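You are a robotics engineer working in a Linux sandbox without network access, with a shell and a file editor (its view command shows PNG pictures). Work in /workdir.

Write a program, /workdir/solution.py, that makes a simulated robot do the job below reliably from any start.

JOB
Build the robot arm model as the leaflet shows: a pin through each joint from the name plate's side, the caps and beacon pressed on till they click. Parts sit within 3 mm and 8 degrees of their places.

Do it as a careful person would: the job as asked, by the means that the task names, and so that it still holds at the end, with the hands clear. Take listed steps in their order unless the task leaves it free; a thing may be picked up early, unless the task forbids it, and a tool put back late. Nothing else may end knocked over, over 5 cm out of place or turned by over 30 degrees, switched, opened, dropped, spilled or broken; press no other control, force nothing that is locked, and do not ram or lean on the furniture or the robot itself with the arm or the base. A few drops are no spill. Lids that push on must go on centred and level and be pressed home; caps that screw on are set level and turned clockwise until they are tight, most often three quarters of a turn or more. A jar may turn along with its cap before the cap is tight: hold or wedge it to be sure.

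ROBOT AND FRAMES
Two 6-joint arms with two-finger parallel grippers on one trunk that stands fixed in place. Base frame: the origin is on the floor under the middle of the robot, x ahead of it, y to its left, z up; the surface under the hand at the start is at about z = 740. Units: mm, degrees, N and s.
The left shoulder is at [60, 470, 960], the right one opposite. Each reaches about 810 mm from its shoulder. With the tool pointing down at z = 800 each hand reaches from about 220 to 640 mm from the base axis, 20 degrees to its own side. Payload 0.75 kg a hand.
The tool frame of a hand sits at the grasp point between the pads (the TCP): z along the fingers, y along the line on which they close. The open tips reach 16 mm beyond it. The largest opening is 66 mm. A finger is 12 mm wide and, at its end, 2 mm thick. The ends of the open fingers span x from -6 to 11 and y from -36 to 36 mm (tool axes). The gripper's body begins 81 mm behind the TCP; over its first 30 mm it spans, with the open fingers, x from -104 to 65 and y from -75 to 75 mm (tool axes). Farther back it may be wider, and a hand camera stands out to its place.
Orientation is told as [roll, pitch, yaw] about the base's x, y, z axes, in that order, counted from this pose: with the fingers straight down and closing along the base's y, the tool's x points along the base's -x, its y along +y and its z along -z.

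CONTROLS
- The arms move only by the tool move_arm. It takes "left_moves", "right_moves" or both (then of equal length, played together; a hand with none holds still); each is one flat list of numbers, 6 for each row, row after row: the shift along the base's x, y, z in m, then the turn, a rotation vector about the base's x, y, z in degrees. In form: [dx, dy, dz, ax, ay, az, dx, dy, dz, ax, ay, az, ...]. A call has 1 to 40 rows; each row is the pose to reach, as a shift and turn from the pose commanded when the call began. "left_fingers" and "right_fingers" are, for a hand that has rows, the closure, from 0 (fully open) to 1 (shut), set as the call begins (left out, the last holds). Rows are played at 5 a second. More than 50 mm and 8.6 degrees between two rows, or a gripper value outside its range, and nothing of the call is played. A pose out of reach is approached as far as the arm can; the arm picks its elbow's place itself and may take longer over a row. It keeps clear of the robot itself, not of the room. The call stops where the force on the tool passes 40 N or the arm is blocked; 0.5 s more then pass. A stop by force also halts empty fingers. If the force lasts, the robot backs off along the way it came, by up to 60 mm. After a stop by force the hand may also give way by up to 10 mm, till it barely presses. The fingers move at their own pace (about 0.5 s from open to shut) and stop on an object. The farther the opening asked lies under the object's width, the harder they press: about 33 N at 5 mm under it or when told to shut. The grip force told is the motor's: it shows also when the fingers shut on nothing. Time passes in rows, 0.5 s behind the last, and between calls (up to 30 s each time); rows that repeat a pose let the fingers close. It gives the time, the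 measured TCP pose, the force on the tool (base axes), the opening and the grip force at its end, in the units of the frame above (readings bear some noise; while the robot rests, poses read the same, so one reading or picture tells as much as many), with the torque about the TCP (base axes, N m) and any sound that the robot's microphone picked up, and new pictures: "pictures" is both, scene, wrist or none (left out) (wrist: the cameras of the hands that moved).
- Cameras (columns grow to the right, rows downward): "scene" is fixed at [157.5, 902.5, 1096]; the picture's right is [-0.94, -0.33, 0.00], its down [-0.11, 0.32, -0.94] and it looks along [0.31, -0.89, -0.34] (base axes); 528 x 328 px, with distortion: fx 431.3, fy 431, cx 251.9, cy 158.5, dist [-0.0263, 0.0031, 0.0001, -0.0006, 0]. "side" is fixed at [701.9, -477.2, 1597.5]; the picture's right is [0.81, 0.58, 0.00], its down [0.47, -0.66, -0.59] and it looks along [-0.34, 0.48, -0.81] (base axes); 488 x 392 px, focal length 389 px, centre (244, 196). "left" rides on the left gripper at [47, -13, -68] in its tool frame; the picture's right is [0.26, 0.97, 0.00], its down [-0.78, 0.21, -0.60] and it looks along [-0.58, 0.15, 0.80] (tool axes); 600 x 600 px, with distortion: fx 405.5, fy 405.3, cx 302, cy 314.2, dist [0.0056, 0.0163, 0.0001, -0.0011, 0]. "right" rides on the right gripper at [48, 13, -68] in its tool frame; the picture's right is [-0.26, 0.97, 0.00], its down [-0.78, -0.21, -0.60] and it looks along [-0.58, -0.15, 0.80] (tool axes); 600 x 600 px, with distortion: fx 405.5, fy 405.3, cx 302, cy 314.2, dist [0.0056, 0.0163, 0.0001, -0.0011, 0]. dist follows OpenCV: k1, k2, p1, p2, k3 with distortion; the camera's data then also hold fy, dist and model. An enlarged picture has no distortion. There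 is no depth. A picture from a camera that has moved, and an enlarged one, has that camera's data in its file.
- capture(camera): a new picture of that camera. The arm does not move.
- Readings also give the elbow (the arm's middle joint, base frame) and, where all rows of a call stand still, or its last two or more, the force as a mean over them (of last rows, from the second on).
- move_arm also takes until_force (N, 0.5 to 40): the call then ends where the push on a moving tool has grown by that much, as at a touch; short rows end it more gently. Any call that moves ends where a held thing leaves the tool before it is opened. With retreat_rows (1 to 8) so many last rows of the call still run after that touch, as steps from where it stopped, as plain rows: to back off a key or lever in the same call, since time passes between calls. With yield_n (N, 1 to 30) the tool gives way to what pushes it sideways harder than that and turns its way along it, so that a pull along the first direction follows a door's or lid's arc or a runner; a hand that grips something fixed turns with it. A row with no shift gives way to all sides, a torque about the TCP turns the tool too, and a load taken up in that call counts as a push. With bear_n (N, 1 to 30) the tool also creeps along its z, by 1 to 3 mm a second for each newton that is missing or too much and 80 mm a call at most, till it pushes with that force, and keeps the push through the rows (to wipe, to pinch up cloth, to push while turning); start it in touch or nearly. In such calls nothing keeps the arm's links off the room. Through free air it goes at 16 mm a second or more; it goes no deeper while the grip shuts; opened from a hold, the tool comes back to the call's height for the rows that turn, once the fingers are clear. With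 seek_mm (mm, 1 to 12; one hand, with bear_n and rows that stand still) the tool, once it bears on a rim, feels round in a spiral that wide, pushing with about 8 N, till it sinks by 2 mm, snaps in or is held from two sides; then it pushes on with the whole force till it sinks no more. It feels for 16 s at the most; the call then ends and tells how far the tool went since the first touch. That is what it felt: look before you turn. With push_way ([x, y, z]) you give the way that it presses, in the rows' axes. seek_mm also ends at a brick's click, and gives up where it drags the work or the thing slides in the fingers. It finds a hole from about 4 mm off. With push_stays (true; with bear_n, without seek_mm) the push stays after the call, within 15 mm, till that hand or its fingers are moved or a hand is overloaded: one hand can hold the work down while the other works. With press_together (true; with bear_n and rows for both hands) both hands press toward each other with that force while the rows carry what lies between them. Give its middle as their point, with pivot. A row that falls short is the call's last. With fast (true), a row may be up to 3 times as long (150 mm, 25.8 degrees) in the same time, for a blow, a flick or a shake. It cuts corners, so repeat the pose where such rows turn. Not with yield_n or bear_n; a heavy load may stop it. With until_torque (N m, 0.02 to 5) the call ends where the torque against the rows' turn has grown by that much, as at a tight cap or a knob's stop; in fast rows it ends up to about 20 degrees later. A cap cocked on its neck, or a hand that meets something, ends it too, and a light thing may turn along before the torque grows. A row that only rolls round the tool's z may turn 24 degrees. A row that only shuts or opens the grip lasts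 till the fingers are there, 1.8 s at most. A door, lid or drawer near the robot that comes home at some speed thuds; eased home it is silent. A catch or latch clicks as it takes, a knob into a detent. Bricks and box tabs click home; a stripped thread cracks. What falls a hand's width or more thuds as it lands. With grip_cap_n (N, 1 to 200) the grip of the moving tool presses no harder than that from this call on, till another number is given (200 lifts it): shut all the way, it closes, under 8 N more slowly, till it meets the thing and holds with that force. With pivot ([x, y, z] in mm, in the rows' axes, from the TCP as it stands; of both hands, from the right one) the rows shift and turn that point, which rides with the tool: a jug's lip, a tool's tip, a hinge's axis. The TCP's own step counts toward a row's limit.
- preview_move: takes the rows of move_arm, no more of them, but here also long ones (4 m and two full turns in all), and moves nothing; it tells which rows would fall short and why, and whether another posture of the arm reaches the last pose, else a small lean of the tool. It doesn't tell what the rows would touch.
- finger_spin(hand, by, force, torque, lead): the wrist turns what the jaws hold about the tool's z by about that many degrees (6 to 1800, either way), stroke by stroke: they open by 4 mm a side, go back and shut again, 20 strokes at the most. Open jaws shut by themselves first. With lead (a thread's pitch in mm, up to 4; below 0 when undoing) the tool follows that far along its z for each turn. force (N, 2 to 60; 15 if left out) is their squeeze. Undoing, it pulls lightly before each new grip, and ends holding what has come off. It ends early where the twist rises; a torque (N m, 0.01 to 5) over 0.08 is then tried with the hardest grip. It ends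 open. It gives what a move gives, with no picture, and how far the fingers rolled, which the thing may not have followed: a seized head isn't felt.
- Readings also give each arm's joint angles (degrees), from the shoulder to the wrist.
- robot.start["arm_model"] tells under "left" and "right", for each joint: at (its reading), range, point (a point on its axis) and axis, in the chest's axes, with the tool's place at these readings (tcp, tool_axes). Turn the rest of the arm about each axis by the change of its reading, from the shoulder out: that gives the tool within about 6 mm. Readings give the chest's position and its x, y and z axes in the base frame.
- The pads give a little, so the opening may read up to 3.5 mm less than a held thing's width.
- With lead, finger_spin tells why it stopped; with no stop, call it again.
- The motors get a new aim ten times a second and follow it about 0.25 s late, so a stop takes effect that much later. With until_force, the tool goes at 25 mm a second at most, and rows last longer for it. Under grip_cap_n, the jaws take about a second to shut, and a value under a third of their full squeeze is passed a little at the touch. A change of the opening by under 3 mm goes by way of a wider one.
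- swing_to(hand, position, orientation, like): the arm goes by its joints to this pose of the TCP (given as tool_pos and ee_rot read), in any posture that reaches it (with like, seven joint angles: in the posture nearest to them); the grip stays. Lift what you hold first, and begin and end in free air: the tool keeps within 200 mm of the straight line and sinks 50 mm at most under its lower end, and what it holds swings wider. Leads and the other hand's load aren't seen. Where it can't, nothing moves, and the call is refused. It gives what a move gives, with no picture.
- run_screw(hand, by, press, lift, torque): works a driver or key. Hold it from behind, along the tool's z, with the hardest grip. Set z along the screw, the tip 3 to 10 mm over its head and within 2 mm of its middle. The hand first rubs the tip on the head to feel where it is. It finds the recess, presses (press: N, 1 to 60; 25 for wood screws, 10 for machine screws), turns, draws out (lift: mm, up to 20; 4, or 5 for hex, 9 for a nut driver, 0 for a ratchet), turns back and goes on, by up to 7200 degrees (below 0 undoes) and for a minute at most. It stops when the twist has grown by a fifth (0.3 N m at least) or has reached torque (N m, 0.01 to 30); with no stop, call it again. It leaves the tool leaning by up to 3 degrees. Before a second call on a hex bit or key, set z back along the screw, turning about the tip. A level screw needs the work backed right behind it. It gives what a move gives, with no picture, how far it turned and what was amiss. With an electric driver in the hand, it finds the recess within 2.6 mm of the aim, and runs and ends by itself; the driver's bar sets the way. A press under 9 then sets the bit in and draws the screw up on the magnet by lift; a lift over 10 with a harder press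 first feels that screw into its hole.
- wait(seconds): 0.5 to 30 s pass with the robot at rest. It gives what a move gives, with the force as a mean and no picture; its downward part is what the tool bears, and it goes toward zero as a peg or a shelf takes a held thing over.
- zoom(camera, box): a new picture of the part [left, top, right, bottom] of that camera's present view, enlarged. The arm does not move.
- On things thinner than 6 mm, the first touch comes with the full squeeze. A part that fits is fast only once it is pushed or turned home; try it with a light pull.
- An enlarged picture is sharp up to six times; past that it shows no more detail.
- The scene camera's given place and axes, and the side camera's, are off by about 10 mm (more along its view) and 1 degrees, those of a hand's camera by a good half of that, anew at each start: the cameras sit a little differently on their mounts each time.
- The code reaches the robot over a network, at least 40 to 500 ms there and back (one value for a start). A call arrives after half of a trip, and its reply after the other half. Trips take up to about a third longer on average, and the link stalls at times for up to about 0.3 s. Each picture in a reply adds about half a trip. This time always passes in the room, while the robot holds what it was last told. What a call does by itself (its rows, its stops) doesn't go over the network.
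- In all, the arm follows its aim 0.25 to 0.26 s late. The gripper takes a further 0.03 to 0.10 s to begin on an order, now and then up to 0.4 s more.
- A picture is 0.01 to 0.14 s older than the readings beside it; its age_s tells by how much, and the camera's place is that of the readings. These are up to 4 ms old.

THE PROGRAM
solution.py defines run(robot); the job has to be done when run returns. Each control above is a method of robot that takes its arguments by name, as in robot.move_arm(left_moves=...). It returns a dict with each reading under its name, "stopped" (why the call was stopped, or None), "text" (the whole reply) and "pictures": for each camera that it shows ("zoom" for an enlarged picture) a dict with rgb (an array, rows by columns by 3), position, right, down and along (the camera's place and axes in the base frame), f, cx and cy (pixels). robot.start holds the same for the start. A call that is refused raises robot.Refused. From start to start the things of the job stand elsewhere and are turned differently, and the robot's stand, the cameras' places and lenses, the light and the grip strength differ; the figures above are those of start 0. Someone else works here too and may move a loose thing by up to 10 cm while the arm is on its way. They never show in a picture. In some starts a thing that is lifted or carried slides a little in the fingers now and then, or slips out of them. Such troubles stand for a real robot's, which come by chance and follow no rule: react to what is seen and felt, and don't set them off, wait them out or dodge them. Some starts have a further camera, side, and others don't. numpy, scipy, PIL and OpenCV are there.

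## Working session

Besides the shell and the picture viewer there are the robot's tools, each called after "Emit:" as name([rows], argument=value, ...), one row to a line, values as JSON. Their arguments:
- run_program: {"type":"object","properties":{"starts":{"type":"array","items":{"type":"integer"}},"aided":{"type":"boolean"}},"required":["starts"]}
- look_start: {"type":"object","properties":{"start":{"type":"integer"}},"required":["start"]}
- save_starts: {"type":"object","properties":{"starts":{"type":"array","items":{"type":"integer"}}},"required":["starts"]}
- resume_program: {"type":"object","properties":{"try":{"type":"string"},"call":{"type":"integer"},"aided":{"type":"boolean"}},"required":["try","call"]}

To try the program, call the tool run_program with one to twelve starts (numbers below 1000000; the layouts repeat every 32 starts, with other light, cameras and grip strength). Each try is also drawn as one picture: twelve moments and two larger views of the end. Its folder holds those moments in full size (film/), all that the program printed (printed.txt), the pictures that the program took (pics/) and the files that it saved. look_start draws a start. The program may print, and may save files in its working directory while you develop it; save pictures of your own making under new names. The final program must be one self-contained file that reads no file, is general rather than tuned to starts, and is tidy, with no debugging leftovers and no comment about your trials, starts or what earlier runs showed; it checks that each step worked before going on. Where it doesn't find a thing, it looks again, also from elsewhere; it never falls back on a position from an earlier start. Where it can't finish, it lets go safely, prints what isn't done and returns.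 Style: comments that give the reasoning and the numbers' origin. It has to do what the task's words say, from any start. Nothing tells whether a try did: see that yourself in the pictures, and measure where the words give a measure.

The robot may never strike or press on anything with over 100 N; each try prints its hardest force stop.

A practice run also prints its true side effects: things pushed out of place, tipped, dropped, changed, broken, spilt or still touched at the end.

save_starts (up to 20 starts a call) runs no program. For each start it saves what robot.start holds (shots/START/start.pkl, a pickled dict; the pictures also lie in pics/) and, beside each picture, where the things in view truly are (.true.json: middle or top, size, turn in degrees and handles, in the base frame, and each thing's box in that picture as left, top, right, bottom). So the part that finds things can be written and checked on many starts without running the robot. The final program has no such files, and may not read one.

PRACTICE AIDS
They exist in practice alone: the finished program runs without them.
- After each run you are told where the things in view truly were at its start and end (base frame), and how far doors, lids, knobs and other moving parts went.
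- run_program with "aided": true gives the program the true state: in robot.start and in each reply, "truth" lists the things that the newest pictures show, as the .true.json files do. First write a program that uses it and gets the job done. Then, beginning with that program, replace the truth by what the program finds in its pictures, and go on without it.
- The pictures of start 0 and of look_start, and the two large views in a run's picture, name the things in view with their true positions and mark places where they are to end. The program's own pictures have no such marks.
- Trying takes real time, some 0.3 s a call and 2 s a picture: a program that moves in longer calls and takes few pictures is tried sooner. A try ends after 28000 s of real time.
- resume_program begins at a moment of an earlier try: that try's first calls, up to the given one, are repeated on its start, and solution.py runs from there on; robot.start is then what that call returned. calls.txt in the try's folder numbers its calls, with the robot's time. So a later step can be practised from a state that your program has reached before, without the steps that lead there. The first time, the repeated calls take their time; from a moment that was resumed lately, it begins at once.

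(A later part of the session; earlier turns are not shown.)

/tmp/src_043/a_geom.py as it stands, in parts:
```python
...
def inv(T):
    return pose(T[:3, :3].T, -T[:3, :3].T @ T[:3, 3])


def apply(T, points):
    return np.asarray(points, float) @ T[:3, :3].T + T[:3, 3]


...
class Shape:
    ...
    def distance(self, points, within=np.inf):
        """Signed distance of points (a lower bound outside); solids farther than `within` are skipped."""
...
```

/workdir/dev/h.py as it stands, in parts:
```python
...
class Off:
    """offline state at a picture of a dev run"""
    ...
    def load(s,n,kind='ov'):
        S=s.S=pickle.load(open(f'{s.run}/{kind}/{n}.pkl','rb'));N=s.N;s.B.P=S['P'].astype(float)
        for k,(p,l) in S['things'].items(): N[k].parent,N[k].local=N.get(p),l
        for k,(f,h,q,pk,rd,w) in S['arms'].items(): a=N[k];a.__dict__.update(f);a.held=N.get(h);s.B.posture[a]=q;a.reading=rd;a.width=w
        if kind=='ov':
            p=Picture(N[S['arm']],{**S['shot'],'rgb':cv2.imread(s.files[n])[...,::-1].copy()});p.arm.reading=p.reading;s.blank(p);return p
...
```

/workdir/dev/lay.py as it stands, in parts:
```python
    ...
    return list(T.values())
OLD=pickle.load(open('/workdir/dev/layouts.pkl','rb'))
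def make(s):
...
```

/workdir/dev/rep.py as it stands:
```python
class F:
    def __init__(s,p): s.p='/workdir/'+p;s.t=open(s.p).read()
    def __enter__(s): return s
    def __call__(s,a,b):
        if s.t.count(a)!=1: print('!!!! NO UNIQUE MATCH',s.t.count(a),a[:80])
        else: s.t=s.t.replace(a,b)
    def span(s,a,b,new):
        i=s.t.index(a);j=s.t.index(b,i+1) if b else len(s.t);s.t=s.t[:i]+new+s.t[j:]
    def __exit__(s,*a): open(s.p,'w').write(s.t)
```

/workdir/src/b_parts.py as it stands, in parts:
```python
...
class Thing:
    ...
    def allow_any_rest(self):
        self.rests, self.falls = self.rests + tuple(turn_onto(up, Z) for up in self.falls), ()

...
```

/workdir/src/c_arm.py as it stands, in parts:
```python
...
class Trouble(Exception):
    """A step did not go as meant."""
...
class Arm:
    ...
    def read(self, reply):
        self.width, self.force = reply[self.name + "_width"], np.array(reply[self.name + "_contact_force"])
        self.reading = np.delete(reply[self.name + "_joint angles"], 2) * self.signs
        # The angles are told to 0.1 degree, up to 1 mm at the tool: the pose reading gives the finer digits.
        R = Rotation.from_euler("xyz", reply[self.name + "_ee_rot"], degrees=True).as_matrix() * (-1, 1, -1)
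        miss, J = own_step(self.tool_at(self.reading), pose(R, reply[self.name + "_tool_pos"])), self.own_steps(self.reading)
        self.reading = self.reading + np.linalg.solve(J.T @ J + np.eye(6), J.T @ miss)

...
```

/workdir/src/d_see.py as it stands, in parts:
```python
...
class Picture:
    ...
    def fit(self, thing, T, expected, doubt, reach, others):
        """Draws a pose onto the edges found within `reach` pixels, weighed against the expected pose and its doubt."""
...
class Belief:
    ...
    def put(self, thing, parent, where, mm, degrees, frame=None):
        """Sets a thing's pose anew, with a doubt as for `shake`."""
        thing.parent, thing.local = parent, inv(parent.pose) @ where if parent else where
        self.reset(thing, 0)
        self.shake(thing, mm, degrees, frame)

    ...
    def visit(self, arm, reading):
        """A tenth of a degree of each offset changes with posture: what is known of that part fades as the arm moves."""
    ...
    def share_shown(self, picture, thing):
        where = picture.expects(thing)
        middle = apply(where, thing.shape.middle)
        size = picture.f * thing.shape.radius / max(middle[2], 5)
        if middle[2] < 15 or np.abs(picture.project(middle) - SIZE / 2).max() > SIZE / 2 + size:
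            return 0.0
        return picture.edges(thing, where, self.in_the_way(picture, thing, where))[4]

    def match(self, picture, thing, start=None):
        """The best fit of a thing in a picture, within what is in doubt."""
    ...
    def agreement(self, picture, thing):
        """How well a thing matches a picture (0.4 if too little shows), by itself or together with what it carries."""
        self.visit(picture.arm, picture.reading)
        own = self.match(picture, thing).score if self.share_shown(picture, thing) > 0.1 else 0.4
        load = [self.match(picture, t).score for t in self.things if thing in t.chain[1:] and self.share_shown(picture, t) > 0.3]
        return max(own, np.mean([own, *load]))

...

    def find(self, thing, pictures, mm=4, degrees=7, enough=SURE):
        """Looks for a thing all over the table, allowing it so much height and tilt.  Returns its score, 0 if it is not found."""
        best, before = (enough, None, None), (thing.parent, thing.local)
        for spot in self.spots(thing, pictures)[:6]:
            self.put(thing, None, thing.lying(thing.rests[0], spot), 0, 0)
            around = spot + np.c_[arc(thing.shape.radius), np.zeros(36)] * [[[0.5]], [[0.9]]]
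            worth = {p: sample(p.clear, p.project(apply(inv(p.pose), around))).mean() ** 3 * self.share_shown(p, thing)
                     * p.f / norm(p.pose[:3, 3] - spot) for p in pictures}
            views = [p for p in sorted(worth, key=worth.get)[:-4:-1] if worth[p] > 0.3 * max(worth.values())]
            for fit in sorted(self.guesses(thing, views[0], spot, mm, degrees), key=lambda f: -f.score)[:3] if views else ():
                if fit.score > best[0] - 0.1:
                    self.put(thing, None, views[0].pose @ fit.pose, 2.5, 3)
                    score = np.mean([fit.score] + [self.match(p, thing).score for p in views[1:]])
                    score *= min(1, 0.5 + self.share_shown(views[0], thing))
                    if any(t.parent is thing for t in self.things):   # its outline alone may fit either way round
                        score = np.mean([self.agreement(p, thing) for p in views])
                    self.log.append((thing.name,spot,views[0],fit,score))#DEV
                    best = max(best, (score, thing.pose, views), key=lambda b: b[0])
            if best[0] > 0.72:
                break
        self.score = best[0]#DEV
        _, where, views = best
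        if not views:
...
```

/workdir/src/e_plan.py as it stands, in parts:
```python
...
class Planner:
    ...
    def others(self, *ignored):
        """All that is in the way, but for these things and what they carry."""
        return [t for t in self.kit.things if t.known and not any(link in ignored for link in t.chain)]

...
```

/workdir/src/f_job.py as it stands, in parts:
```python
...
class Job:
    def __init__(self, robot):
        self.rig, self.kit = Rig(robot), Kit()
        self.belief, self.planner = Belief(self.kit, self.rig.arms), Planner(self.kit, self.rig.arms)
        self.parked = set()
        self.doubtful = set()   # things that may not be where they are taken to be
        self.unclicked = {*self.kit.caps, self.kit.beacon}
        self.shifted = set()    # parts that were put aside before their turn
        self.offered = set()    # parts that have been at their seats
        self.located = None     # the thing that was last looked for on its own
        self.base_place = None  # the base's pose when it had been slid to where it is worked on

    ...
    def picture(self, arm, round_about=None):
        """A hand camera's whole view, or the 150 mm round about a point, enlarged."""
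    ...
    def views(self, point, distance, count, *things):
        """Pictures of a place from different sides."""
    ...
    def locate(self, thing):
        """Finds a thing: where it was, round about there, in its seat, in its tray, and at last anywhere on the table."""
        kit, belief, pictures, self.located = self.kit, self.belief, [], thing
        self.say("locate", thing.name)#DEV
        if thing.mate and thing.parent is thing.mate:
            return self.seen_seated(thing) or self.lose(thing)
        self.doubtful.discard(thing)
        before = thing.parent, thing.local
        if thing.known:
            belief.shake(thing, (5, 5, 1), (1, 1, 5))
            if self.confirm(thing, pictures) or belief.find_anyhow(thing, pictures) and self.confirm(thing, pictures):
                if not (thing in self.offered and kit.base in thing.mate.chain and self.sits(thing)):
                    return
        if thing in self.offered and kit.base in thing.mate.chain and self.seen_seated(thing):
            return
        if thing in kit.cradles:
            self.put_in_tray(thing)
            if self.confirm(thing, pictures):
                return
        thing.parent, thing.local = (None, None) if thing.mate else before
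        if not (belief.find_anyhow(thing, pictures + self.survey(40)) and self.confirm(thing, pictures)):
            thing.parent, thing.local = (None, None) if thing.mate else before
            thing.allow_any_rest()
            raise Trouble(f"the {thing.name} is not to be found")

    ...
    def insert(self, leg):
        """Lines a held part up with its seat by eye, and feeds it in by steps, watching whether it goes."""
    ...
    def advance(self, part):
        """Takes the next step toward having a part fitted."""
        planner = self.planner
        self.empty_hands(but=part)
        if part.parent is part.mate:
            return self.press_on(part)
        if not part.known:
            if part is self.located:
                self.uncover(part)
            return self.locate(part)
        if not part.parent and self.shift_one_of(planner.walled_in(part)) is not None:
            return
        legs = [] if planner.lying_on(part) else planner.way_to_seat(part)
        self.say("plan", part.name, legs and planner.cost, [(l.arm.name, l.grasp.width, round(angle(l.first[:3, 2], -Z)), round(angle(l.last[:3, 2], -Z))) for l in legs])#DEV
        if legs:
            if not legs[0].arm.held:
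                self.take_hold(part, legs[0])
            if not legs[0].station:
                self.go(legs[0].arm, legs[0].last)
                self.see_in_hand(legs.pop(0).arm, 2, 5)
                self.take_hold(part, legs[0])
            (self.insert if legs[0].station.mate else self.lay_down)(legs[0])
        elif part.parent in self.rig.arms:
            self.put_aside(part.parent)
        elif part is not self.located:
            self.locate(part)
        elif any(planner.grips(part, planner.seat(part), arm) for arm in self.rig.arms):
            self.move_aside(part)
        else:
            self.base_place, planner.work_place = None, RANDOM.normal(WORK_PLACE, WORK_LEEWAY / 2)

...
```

```bash
cd /workdir; for r in 044 045 046; do echo == $r; grep -vE "look|sits|grip " runs/$r*/log.txt | cut -c1-120 | head -42; done
```

```text
== 044
83 0s CHECKPOINT ring cpu 1
83 0s plan ring [2.1] [('left', 58, 15, 15)]
96 189s at [-0.2 -1.2 38.5] [0.8 0.3 0. ] [-0.2  0.8  2. ]
99 192s at [-0.2 -1.7 30.3] [-0.1  0.1  0. ] [-4.7  6.5  1.5]
102 194s at [ 0.1 -0.5 30.3] [ 0.1 -0.1  0. ] [-3.4  3.5  1.9]
105 200s at [ 0.7 -0.1 18.8] [0. 0. 0.] [ 1.2 -0.7  3.1]
108 207s at [-0.5  0.1  5.9] [ 4.9 -1.4  0. ] [-0.4  0.5  1.6]
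111 211s at [-0.3 -0.1  0.6] [ 1.2 -0.4 -0. ] [-4.6  6.2  1.9]
116 218s CHECKPOINT cube cpu 10
116 218s plan cube [1.1] [('right', 22, 10, 10)]
128 249s at [ 0.4 -1.8 13.5] [0.2 0.1 0.3] [0.2 0.2 2. ]
131 252s at [ 0.6 -0.   9.5] [-0.4  0.3  0. ] [-4.4 -5.4  1.6]
134 258s at [-0.5  0.8  0.3] [-1.   0.1  0.3] [1.  1.9 4.3]
139 265s CHECKPOINT shoulder cpu 16
139 265s plan shoulder [0.4] [('left', 34, 20, 20)]
151 294s at [-0.8 -3.3 31.9] [-0.4  0.7  0.2] [-2.   1.   0.4]
154 297s at [-0.4  0.1 20.5] [ 0.   0.1 -0. ] [ 1.9 -1.6  0.6]
157 304s at [-0.3 -0.   7.9] [0.  0.1 0. ] [-0.4  0.4  2.1]
160 309s at [-0.2  0.1  0.3] [ 0.2 -0.2 -0.2] [ 1.2 -3.2  2.3]
165 316s CHECKPOINT motor cpu 23
165 316s plan motor [0.6] [('right', 24, 20, 20)]
177 345s at [-3.1 -0.1 29. ] [ 0.5 -0.1 -0. ] [-0.1 -0.6  1.4]
180 348s at [ 0.6 -0.  14.6] [-0.1 -0.   0. ] [2.6 2.3 2. ]
183 356s at [-1.   0.   1.8] [ 0.4  0.9 -0. ] [-1.4 -3.4  1.7]
188 363s CHECKPOINT upper arm cpu 30
188 363s plan upper arm [inf, inf, 6.9] [('left', 20.2, 6, 81), ('right', 22, 75, 60)]
213 429s at [-2.4  1.1 53.2] [2.2 0.3 0.5] [ -3.  -10.4   0.8]
216 432s at [ 0.9  0.2 39.3] [ 0.3 -0.3  0.1] [0.9 3.8 1.7]
219 439s at [ 0.8 -0.  27.3] [ 0.  -0.2 -0.4] [-1.  -1.   0.1]
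222 446s at [-0.2 -0.2 13.8] [-0.2  0.  -0.6] [ 0.  -2.3  1.7]
225 453s at [-0.3  0.4  1.3] [ 0.4  0.  -0.1] [-0.9  0.7  2.7]
230 461s CHECKPOINT shoulder pin cpu 41
230 461s Traceback (most recent call last):
  File "solution.py", line 2466, in run
    try: script(job)
         ~~~~~~^^^^^
  File "solution.py", line 2475, in script
    job.build(); job.stand_clear(); job.say('DONE')
    ~~~~~~~~~^^
  File "solution.py", line 2350, in build
    self.step(part, shaken)#DEV
    ~~~~~~~~~^^^^^^^^^^^^^^
== 045
329 0s CHECKPOINT forearm cpu 1
329 0s plan forearm [inf, 10.9, 5.8] [('left', 19, 23, 45), ('right', 26.8, 48, 19)]
353 821s at [ 0.1 -1.1 54.7] [0.2 0.4 0.1] [-4.7 -6.9  0.4]
356 824s at [ 0.4  1.  39.8] [0.  0.2 0.1] [1.5 1.8 2.9]
359 832s at [-1.3  0.1 28.1] [ 0.4  0.2 -0.1] [1.  1.3 1.6]
362 839s at [-1.8  0.1 16.1] [0.7 4.6 0.3] [ 7.  10.5  0.6]
365 848s at [-2.  -0.4  0.5] [ 0.4 -0.3  0.3] [8.2 9.8 0.5]
370 856s CHECKPOINT elbow pin cpu 12
370 856s plan elbow pin [2.3] [('right', 22, 20, 26)]
382 887s at [-0.5  0.2 55.9] [-0.5  0.3  0. ] [-1.3 -3.4  0.7]
385 891s at [ 0.6 -0.1 39.5] [-0.4  0.2  0. ] [-3.6 -8.7 -1.4]
388 899s at [-0.9  0.3 26.3] [ 0.3  0.1 -0. ] [-1.8 -4.7  0.7]
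391 907s at [-0.1  1.1 16.2] [ 1.5  0.  -0. ] [-3.5 -7.  -0.4]
394 915s at [-0.1  1.   0.8] [ 0.4  0.1 -0. ] [ 2.9  5.7 -2. ]
399 924s CHECKPOINT elbow cap cpu 20
399 924s plan elbow cap [2.1] [('right', 22, 15, 34)]
412 956s at [-0.5 -1.3 26.6] [0.7 0.1 0. ] [-6.  -5.9  1.1]
416 969s poke elbow pin 2.6 63.9
419 972s at [-1.7  0.1 26.2] [0.9 0.  0. ] [-2.  -2.6  0.5]
422 976s at [-0.2 -0.9 11.2] [-0.  -0.1 -0. ] [ 3.   2.6 -1.6]
425 983s at [-0.1  0.7  1.6] [0.6 0.4 0. ] [ 7.1  6.6 -1.9]
431 995s CHECKPOINT elbow cap cpu 29
440 1022s pinched 45.8
440 1022s pressed elbow cap 1
443 1027s CHECKPOINT counterweight cpu 30
443 1027s plan counterweight [1.6] [('right', 20, 25, 26)]
455 1057s at [ 0.3 -0.8 28.6] [-0.6 -0.5  0. ] [-0.9 -0.5  1.1]
458 1061s at [ 0.1 -0.1 18.8] [ 0.2  0.  -0. ] [ 7.9 10.5  1.5]
461 1069s at [0.1 0.2 5.4] [-0.  -0.9  0. ] [-2.2 -2.2  0. ]
464 1074s at [0.3 0.3 2. ] [ 0.1  0.  -0. ] [ 7.  10.4  1.5]
469 1083s CHECKPOINT gripper head cpu 37
469 1083s Traceback (most recent call last):
  File "solution.py", line 2466, in run
    try: script(job)
         ~~~~~~^^^^^
  File "solution.py", line 2475, in script
    job.build(); job.stand_clear(); job.say('DONE')
    ~~~~~~~~~^^
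  File "solution.py", line 2350, in build
    self.step(part, shaken)#DEV
    ~~~~~~~~~^^^^^^^^^^^^^^
  File "solution.py", line 2442, in step
== 046
448 0s CHECKPOINT counterweight cpu 2
448 0s locate counterweight
485 1202s TROUBLE the counterweight is not to be found
485 1202s CHECKPOINT counterweight shaken cpu 4
486 1205s CHECKPOINT counterweight cpu 4
486 1205s shift gripper head
488 1216s stray gripper head 31 [ 2.5 -3.   2.1 -9.1 -2.4 -0.2]
488 1216s TROUBLE the gripper head is not where it was
488 1216s CHECKPOINT counterweight shaken cpu 12
490 1222s CHECKPOINT counterweight cpu 12
490 1222s locate gripper head
495 1236s confirm gripper head [650. -46. 757.] [-0.3 -0.2  0.9] [58, 72]
495 1236s CHECKPOINT counterweight cpu 14
495 1236s locate counterweight
534 1316s stray RIVAL counterweight 62 [-1.  15.5  0.2 -0.1  2.   0.1]
536 1322s confirm counterweight [328. -38. 747.] [ 1.   0.  -0.1] [95, 47]
536 1322s CHECKPOINT counterweight cpu 21
536 1322s plan counterweight [] []
536 1322s TROUBLE no hand gets at the counterweight
536 1322s CHECKPOINT counterweight shaken cpu 36
537 1340s locate base
542 1356s confirm base [374. -23. 760.] [-0.  0.  1.] [77, 73]
552 1391s CHECKPOINT counterweight cpu 48
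552 1391s locate counterweight
556 1406s confirm counterweight [328. -38. 747.] [ 1.   0.  -0.1] [30, 26]
560 1423s stray counterweight 32 [ 11.6 -18.5   1.1  26.  -11.9  -1.6]
560 1423s confirm counterweight [451. 318. 753.] [0.2 0.1 1. ] [20, 53]
602 1519s confirm counterweight [423.   4. 754.] [ 1. -0. -0.] [7, 61]
602 1519s TROUBLE the counterweight is not to be found
602 1519s CHECKPOINT counterweight shaken cpu 65
602 1519s Traceback (most recent call last):
  File "solution.py", line 2466, in run
    try: script(job)
         ~~~~~~^^^^^
  File "solution.py", line 2475, in script
    job.build(); job.stand_clear(); job.say('DONE')
    ~~~~~~~~~^^
  File "solution.py", line 2350, in build
    self.step(part, shaken)#DEV
    ~~~~~~~~~^^^^^^^^^^^^^^
  File "solution.py", line 2442, in step
    if s.shakes > MAXSHAKE or s.px.n - getattr(s, 'n0', 0) > MAXCALL or os.path.exists('/workdir/STOP'): raise RuntimeEr
```

```bash
cd /workdir; cat > /tmp/e3.py <<'E'
import sys; sys.path.insert(0,'/workdir/dev')
from rep import F
with F('src/d_see.py') as r:
    r.span('''        """How well a thing matches a picture (0.4''','''        load = [self''','''        """How well a thing matches a picture, alone or with what it carries; the less of it shows, the nearer to a chance fit."""
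        self.visit(picture.arm, picture.reading)
        share = self.share_shown(picture, thing)
        own = min(self.match(picture, thing).score, 0.35 + share) if share > 0.05 else 0.4
''')
    r('''                    self.put(thing, None, views[0].pose @ fit.pose, 2.5, 3)
''','''                    self.put(thing, None, views[0].pose @ fit.pose, 2.5, 3)
                    if thing.mate and self.sunk(thing):
                        continue
''')
    r('''    def find(self, thing, pictures''','''    def sunk(self, thing):
        """Whether a good part of a thing would be inside others."""
        core = apply(thing.pose, (thing.shape.edge + thing.shape.middle) / 2) + 3 * Z
        return sum((t.shape.distance(apply(inv(t.pose), core), 9) <= 0).mean() for t in self.things if t.known and t is not thing) > 0.4

    def find(self, thing, pictures''')
with F('src/f_job.py') as r:
    r("self.located = None     # the thing that was last looked for on its own","self.located = set()    # things that have been looked for on their own")
    r('''        kit, belief, pictures, self.located = self.kit, self.belief, [], thing
''','''        kit, belief, pictures = self.kit, self.belief, []
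        self.located.add(thing)
''')
    r('''            thing.allow_any_rest()
            raise Trouble(f"the {thing.name} is not to be found")''','''            if pictures:
                thing.allow_any_rest()
            raise Trouble(f"the {thing.name} is not to be found")''')
    r("if part is self.located:","if part in self.located:")
    r("elif part is not self.located:","elif part not in self.located:")
    r('''            if pictures:
                thing.allow''','''            if before[1] is not None:   # it may have been knocked over
                thing.allow''')
E
python /tmp/e3.py; sed -n '/def distance/,/def hides/p' src/a_geom.py; cat > /tmp/a.py <<'E'
exec(open('/workdir/dev/h.py').read())
import re
o=Off('046_start112');t=o.kit.weight
P=[o.load(n) for n in (534,536)];o.load(536,'ck')
print([(round(o.B.share_shown(p,t),2),round(o.B.agreement(p,t),2)) for p in P],o.B.sunk(t))
# sunk on all true first beliefs
for r in sorted(glob.glob('/workdir/runs/04[23]_*')+glob.glob('/workdir/runs/03[69]_*')):
    o=Off(r.split('/')[-1]);n=min(int(f.split('/')[-1][:-4]) for f in glob.glob(r+'/ck/*.pkl'));o.load(n,'ck')
    for thing in o.kit.parts:
        if thing.known and not thing.parent:
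            core = apply(thing.pose, (thing.shape.edge + thing.shape.middle) / 2) + 3 * Z
            v=sum((t.shape.distance(apply(inv(t.pose), core), 9) <= 0).mean() for t in o.kit.things if t.known and t is not thing)
            if v>0: print(r[14:],thing.name,round(v,2))
E
python /tmp/a.py
```

```text
    def distance(self, points, within=np.inf):
        """Signed distance of points (a lower bound outside); solids farther than `within` are skipped."""
        out = np.full(len(points), float(min(within, 1e6)))
        for planes, (centre, radius) in zip(self.planes, self.balls):
            near = np.flatnonzero(((points - centre) ** 2).sum(1) < (radius + within) ** 2)
            if len(near):
                out[near] = np.minimum(out[near], (points[near] @ planes[:, :3].T + planes[:, 3]).max(1))
        return out

    def hides(self, eye, points, grown=-0.03):
[(np.float64(0.48), np.float64(0.83)), (np.float64(0.46), np.float64(0.46))] True
036_start16 counterweight 0.06
036_start16 gripper head 0.01
036_start17 ring 0.3
042_start69 ring 0.38
```

```bash
cd /workdir; cat > /tmp/e4.py <<'E'
import sys; sys.path.insert(0,'/workdir/dev')
from rep import F
with F('src/d_see.py') as r:
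    r("core = apply(thing.pose, (thing.shape.edge + thing.shape.middle) / 2) + 3 * Z","core = apply(thing.pose, np.vstack([(solid + solid.mean(0)) / 2 for solid in thing.shape.solids])) + 3 * Z")
    r("if t.known and t is not thing) > 0.4","if t.known and t is not thing) > 0.25")
E
python /tmp/e4.py; sed -i 's/core = apply(thing.pose, (thing.shape.edge + thing.shape.middle) \/ 2)/core = apply(thing.pose, np.vstack([(solid + solid.mean(0)) \/ 2 for solid in thing.shape.solids]))/' /tmp/a.py; python /tmp/a.py; for s in 96 98 99 102 103 105 108 109 110; do echo "== $s"; awk '/CHECKPOINT name plate|CHECKPOINT beacon shaken/{f=0} /plan beacon/{f=1} f' runs/043_start$s/log.txt | grep -E " at |plan|STUCK|press|grip" | sed -E 's/^([0-9]+) [0-9]+s /\1 /; s/  +/ /g' | head -16; done
```

```text
[(np.float64(0.48), np.float64(0.83)), (np.float64(0.46), np.float64(0.46))] True
036_start16 counterweight 0.1
036_start17 ring 0.17
== 96
606 plan beacon [2.7] [('right', 20, 45, 45)]
613 grip beacon [-0.1 0.5 -0.8 -0.1 -0. -0.2] 18.7
618 at [ 1.9 -0.9 18.2] [-4.7 -3.2 -0. ] [-1.8 -5. 1.5]
621 at [ 0.8 0.1 13.4] [3.8 0.4 0. ] [ 0.5 -1.8 2.3]
624 at [-4.2 1.6 0.5] [10.5 12.7 0. ] [-2.9 -8.2 2. ]
625 press 8 [-3.9 -9.5 9.5] 1
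== 98
659 plan beacon [3.3] [('right', 20, 39, 40)]
667 grip beacon [ 0.4 -0.3 -1.2 0. 0.1 -0.4] 18.7
672 at [-0.5 -1. 23.9] [0.6 3. 0. ] [-2. -5. 2.2]
675 at [ 0. 0.7 14.8] [-0.2 -0.8 -0. ] [-3.3 -9. 2.2]
678 at [-3.5 0.6 9.2] [-1.3 0. 0. ] [-3.3 -7.7 6.2]
678 STUCK
681 at [-0.5 1.8 24.1] [ 0.5 -0.3 -0. ] [ 0.2 -2. -2.9]
684 at [-0.6 2. 12.1] [ 0.9 -0.7 -0. ] [0.1 1.5 2. ]
687 at [ 0.3 0.1 11.6] [ 0.4 -0.2 -0. ] [ 2.8 10.9 -4.4]
690 at [-0.1 0.4 2.1] [ 0.7 0.2 -0. ] [0.2 1.1 1.6]
691 press 8 [-5.1 -8.1 6.7] 1
== 99
606 plan beacon [3.1] [('right', 20, 45, 45)]
614 grip beacon [ 0.6 0.1 0. 0. 0.3 -0.4] 18.7
620 at [-0.1 -0.5 23.1] [-1.6 1.3 -0. ] [-2.6 -4.6 2.2]
623 at [-0.5 0. 14.5] [-0.4 -0.4 -0. ] [-2.3 -7.5 3.3]
626 at [ 0.2 -1.3 2.7] [-1.1 -0.7 0. ] [-1.5 -7.7 2.9]
627 press 8 [ -2.6 -10.2 7.1] 1
== 102
615 plan beacon [2.5] [('right', 20, 39, 40)]
624 grip beacon [ 1.5 -1.4 0.3 0.1 -0.1 -0. ] 18.8
629 at [-1.4 -0.1 26.7] [-3.3 0.8 0. ] [-1.4 -4. 1.7]
632 at [-0.4 1.1 14.6] [3.6 1.5 0. ] [-2.2 -9.7 1.8]
635 at [-3.1 2.5 8.5] [-0.9 0.3 0. ] [-3.4 -9.2 7.5]
635 STUCK
638 at [ 0.1 0.8 24.7] [4.9 1. 0. ] [ 2.4 6.6 -3.5]
641 at [ 0.5 1.3 14.3] [-0.8 -0. 0. ] [ -3.5 -12. 2.5]
644 at [-1.1 -0.8 7.7] [-1.2 -0. 0. ] [ -5.6 -13.3 7.2]
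644 STUCK
647 at [ 1.5 -0.1 21.9] [-3.4 -0.6 -0. ] [ 1.9 7.3 -3.2]
650 at [ 0.1 1. 15.2] [ 3.4 -0. -0. ] [0.1 3.3 2. ]
653 at [ 0.1 -0.5 1.2] [-1. -0.2 -0. ] [ -4. -11.4 2.2]
654 press 8 [ -5.4 -13.6 7.4] 1
== 103
702 plan beacon [2.8] [('right', 20, 38, 40)]
710 grip beacon [ 0.7 0.2 0.4 -0.1 -0. -0.2] 18.7
715 at [ 0.5 -0.1 25.7] [0.9 1. 0. ] [-2.5 -7.4 2.1]
718 at [ 0.4 0.8 16.1] [-0.5 0.1 0. ] [-1.7 -6.4 1.3]
721 at [ 0.3 -1. 1.6] [-1.1 0.5 0. ] [-1.4 -1.1 2.4]
722 press 8 [-1.8 -1.4 5.2] 1
== 105
688 plan beacon [3.2] [('right', 20, 43, 45)]
695 grip beacon [ 0.2 -1.4 0.3 0.1 0.2 -0.1] 18.7
700 at [ 4.4 -2.4 19.8] [ 3.9 5. -0. ] [0.4 1.2 2.2]
703 at [-1. 0.2 15.7] [-2.1 -3. 0. ] [ -3.3 -12.3 2.1]
706 at [ 0.3 -0.2 1.3] [-1.7 -1. 0. ] [0.8 3.7 2.5]
707 press 8 [ -4.5 -11. 7.9] 0
708 press 6 [ -5.5 -14.4 11.6] 0
709 press 5 [-3.5 -6.9 14. ] 0
710 press 5 [ -5. -14.4 16.4] 0
711 press 5 [-6.1 -8. 19.2] 0
712 press 5 [ -5.7 -10.7 21.3] 0
== 108
631 plan beacon [2.8] [('right', 20, 39, 40)]
638 grip beacon [ 0.7 0.6 0.2 -0.3 -0.2 0.1] 19.2
644 at [-1.1 -4. 22.6] [-1.3 1. -0. ] [-1.1 -5.3 2.1]
647 at [ 0.4 0. 13.7] [-0.3 -0. 0. ] [ -4.2 -11.4 1.2]
650 at [-0.7 -0.6 2.3] [-1. -0.1 -0. ] [ -2.3 -12. 2.8]
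651 press 8 [ -5. -15.4 7.2] 1
== 109
618 plan beacon [2.8] [('right', 20, 40, 40)]
627 grip beacon [-2. 0.1 -1.2 0.1 0.1 -0.2] 19.5
632 at [ 0.3 -2. 21.2] [-2.5 0.5 0. ] [-2. -6.7 2. ]
635 at [-0.3 0.4 13.5] [0.8 0.2 0. ] [-1.9 -7.1 2.4]
638 at [-3. -1.3 9.1] [ 0.5 0.7 -0. ] [-2.2 -4.1 7.1]
638 STUCK
641 at [ 1.2 -1. 21.9] [ 1. 0.2 -0. ] [ 3.5 13. -4.2]
644 at [ 1.4 0.5 14.2] [ 1. -0.1 -0. ] [-2.3 -9.7 3. ]
647 at [-0.9 -1.2 8.1] [-0.1 0.7 -0. ] [-1. -0.5 5.9]
647 STUCK
650 at [ 2.7 -0.7 21.3] [ 0.5 -0.2 -0. ] [ 3.1 11.7 -3.3]
653 at [-0. -1.1 11.9] [ 0.2 -0.2 -0. ] [ -3.6 -11.3 2.2]
656 at [ 0.7 -1.5 1.4] [-0.7 0. 0. ] [-1. 2.7 2.4]
657 press 8 [ -5.2 -11.5 8.3] 1
== 110
656 plan beacon [3.9] [('right', 20, 40, 40)]
663 grip beacon [-0.5 0.1 -0.4 -0. -0.2 -0.1] 18.8
668 at [ 3.8 -2.9 21.5] [ 1.2 0.2 -0. ] [-1.9 -7.1 2. ]
671 at [-4.2 0.2 15.2] [-0.3 1.1 0. ] [ -3. -10.1 2.6]
674 at [ 1.7 1. 14.4] [-0.5 0.1 0. ] [ 3.6 12.7 -3.1]
677 at [ 0.7 0.9 14. ] [-0.5 0. 0. ] [-2.1 -7.6 2.1]
680 at [ 0.3 -0.9 0.2] [-0.6 0. 0. ] [-1.9 -8.8 1.9]
```

```bash
cd /workdir; awk '$1>=703 && $1<=724' runs/043_start105/log.txt | cut -c1-150; grep -E "^(70[1-9]|71[0-6]) move" runs/043_start105/replies.txt | sed -E 's/left_[a-z_ ]+: [^|]+\| //g; s/right_(ee_rot|torque|joint angles)[^|]+\|//g' | cut -c1-250; dev/mo 043_start105 4 400 705 706 717 718
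```

```text
703 1419s    look l *bas:53 sho:77 mot:75 *bea:59
703 1419s at [-1.   0.2 15.7] [-2.1 -3.   0. ] [ -3.3 -12.3   2.1]
705 1427s    look r *bas:52 mot:56 *bea:56
706 1427s    look l *bas:52 sho:79 mot:74 *bea:75
706 1427s stray beacon 44 [-3.9  0.1 -2.5 -1.2  1.7 -0.8]
706 1427s at [ 0.3 -0.2  1.3] [-1.7 -1.   0. ] [0.8 3.7 2.5]
707 1430s press 8 [ -4.5 -11.    7.9] 0
708 1432s press 6 [ -5.5 -14.4  11.6] 0
709 1433s press 5 [-3.5 -6.9 14. ] 0
710 1435s press 5 [ -5.  -14.4  16.4] 0
711 1437s press 5 [-6.1 -8.  19.2] 0
712 1439s press 5 [ -5.7 -10.7  21.3] 0
713 1443s eased [-0.1  2.2 -6.9]
717 1449s    look r fintra:62 bas:47 for:28 sho:18 rin:16 elbpin:65 mot:14 *bea:74 cou:35
718 1449s    look l bas:61 sho:78 mot:70 *bea:46
718 1449s stray base 38 [-3.8 -0.1 -0.1  0.   0.  -0. ]
718 1449s sits beacon [-2.6  1.  -0.4 -0.6 -0.8  0. ]
718 1449s TROUBLE the beacon does not sit right
718 1449s CHECKPOINT beacon shaken cpu 190
718 1449s locate base
721 1460s    look l fintra:81 for:59 sho:68 mot:61 bea:58 shocap:79 elbcap:84 cou:70
724 1467s    look r grihea:77 innfin:47 outfin:75 shopin:70 wripin:77 cub:86 elbcap:95
724 1467s found base [368.  -7. 760.] [0. 0. 1.]
701 move_arm {'right_moves': 6} t: 1419.1 | right_tool_pos: [347.2, 81.9, 793.9] |  right_contact_force: [-3.3, -12.3, 2.1] |  right_width: 18.7 | right_grip_force: 33.7 |  right joints allow a turn about the tool's z of: [80.0, -260.0]
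704 move_arm {'right_moves': 29} t: 1426.7 | right_tool_pos: [345.0, 80.3, 779.6] |  right_contact_force: [0.8, 3.7, 2.5] |  right_width: 18.7 | right_grip_force: 32.8 |  right joints allow a turn about the tool's z of: [70.0, -270.0]
707 move_arm {'right_moves': 7} t: 1429.7 | right_tool_pos: [345.8, 81.5, 778.7] |  right_contact_force: [-4.5, -11.0, 7.9] |  right_width: 18.6 | right_grip_force: 33.1 |  right joints allow a turn about the tool's z of: [70.0, -270.0]
708 move_arm {'right_moves': 6} t: 1431.5 | right_tool_pos: [348.1, 84.5, 778.6] |  right_contact_force: [-5.5, -14.4, 11.6] |  right_width: 18.7 | right_grip_force: 32.7 |  right joints allow a turn about the tool's z of: [70.0, -270.0]
709 move_arm {'right_moves': 6} t: 1433.2 | right_tool_pos: [348.8, 86.1, 778.5] |  right_contact_force: [-3.5, -6.9, 14.0] |  right_width: 18.6 | right_grip_force: 32.7 |  right joints allow a turn about the tool's z of: [70.0, -270.0]
710 move_arm {'right_moves': 6} t: 1435.0 | right_tool_pos: [349.1, 88.0, 778.6] |  right_contact_force: [-5.0, -14.4, 16.4] |  right_width: 18.6 | right_grip_force: 33.6 |  right joints allow a turn about the tool's z of: [70.0, -270.0]
711 move_arm {'right_moves': 6} t: 1436.9 | right_tool_pos: [350.2, 89.4, 778.5] |  right_contact_force: [-6.1, -8.0, 19.2] |  right_width: 18.6 | right_grip_force: 33.0 |  right joints allow a turn about the tool's z of: [70.0, -270.0]
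712 move_arm {'right_moves': 6} t: 1438.7 | right_tool_pos: [350.8, 90.5, 778.6] |  right_contact_force: [-5.7, -10.7, 21.3] |  right_width: 18.6 | right_grip_force: 33.3 |  right joints allow a turn about the tool's z of: [70.0, -270.0]
713 move_arm {'right_moves': 19} t: 1443.0 | right_tool_pos: [351.3, 90.4, 780.6] |  right_contact_force: [-0.1, 2.2, -6.9] |  right_width: 18.6 | right_grip_force: 32.8 |  right joints allow a turn about the tool's z of: [70.0, -270.0]
714 move_arm {'right_moves': 4, 'right_fingers': 0.665151515151515} t: 1444.4 | right_tool_pos: [352.4, 90.9, 782.6] |  right_contact_force: [0.4, -0.3, -1.5] | right_mean force: [-0.26, -0.57, -2.17] |  right_width: 22.4 | right_grip_force: 0.1 |  r
715 move_arm {'right_moves': 4, 'right_fingers': 0.4696969696969697} t: 1445.8 | right_tool_pos: [352.6, 91.0, 783.0] |  right_contact_force: [1.0, 4.5, -3.0] | right_mean force: [1.32, 5.43, -2.93] |  right_width: 34.2 | right_grip_force: 0.2 |  rig
716 move_arm {'right_moves': 14} t: 1449.2 | right_tool_pos: [302.4, 87.6, 829.9] |  right_contact_force: [2.6, 11.3, -3.7] |  right_width: 34.2 | right_grip_force: 0.1 |  right joints allow a turn about the tool's z of: [70.0, -270.0]
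```

View /workdir/pics/m.png

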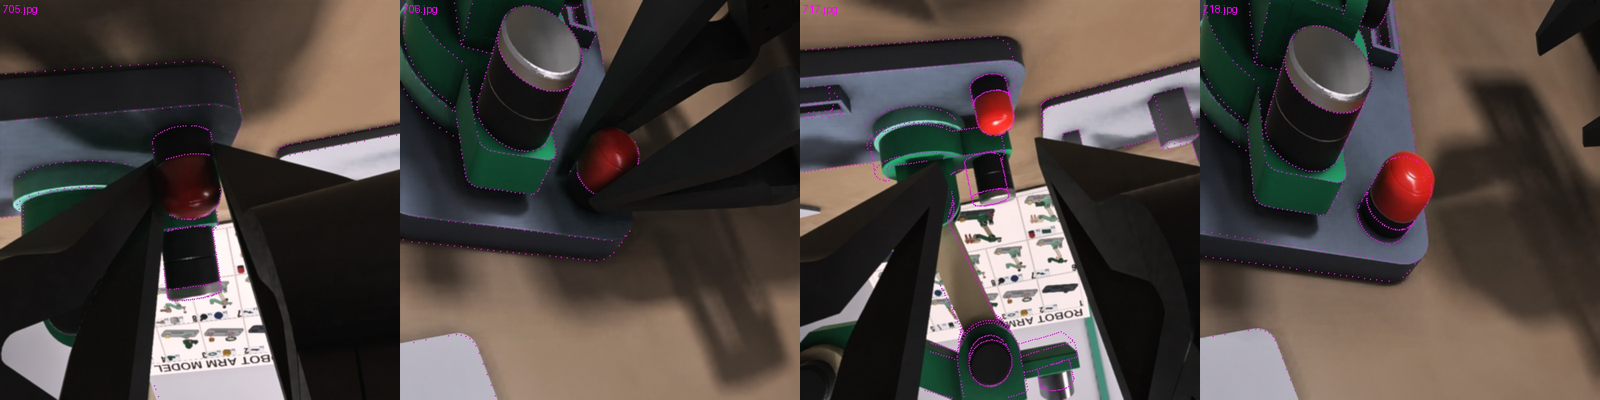

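```bash
cd /workdir; grep -h " zoom " runs/04[23]_*/replies.txt | grep -c heard; dev/go 14 1500
```

```text
0
2486 lines
```

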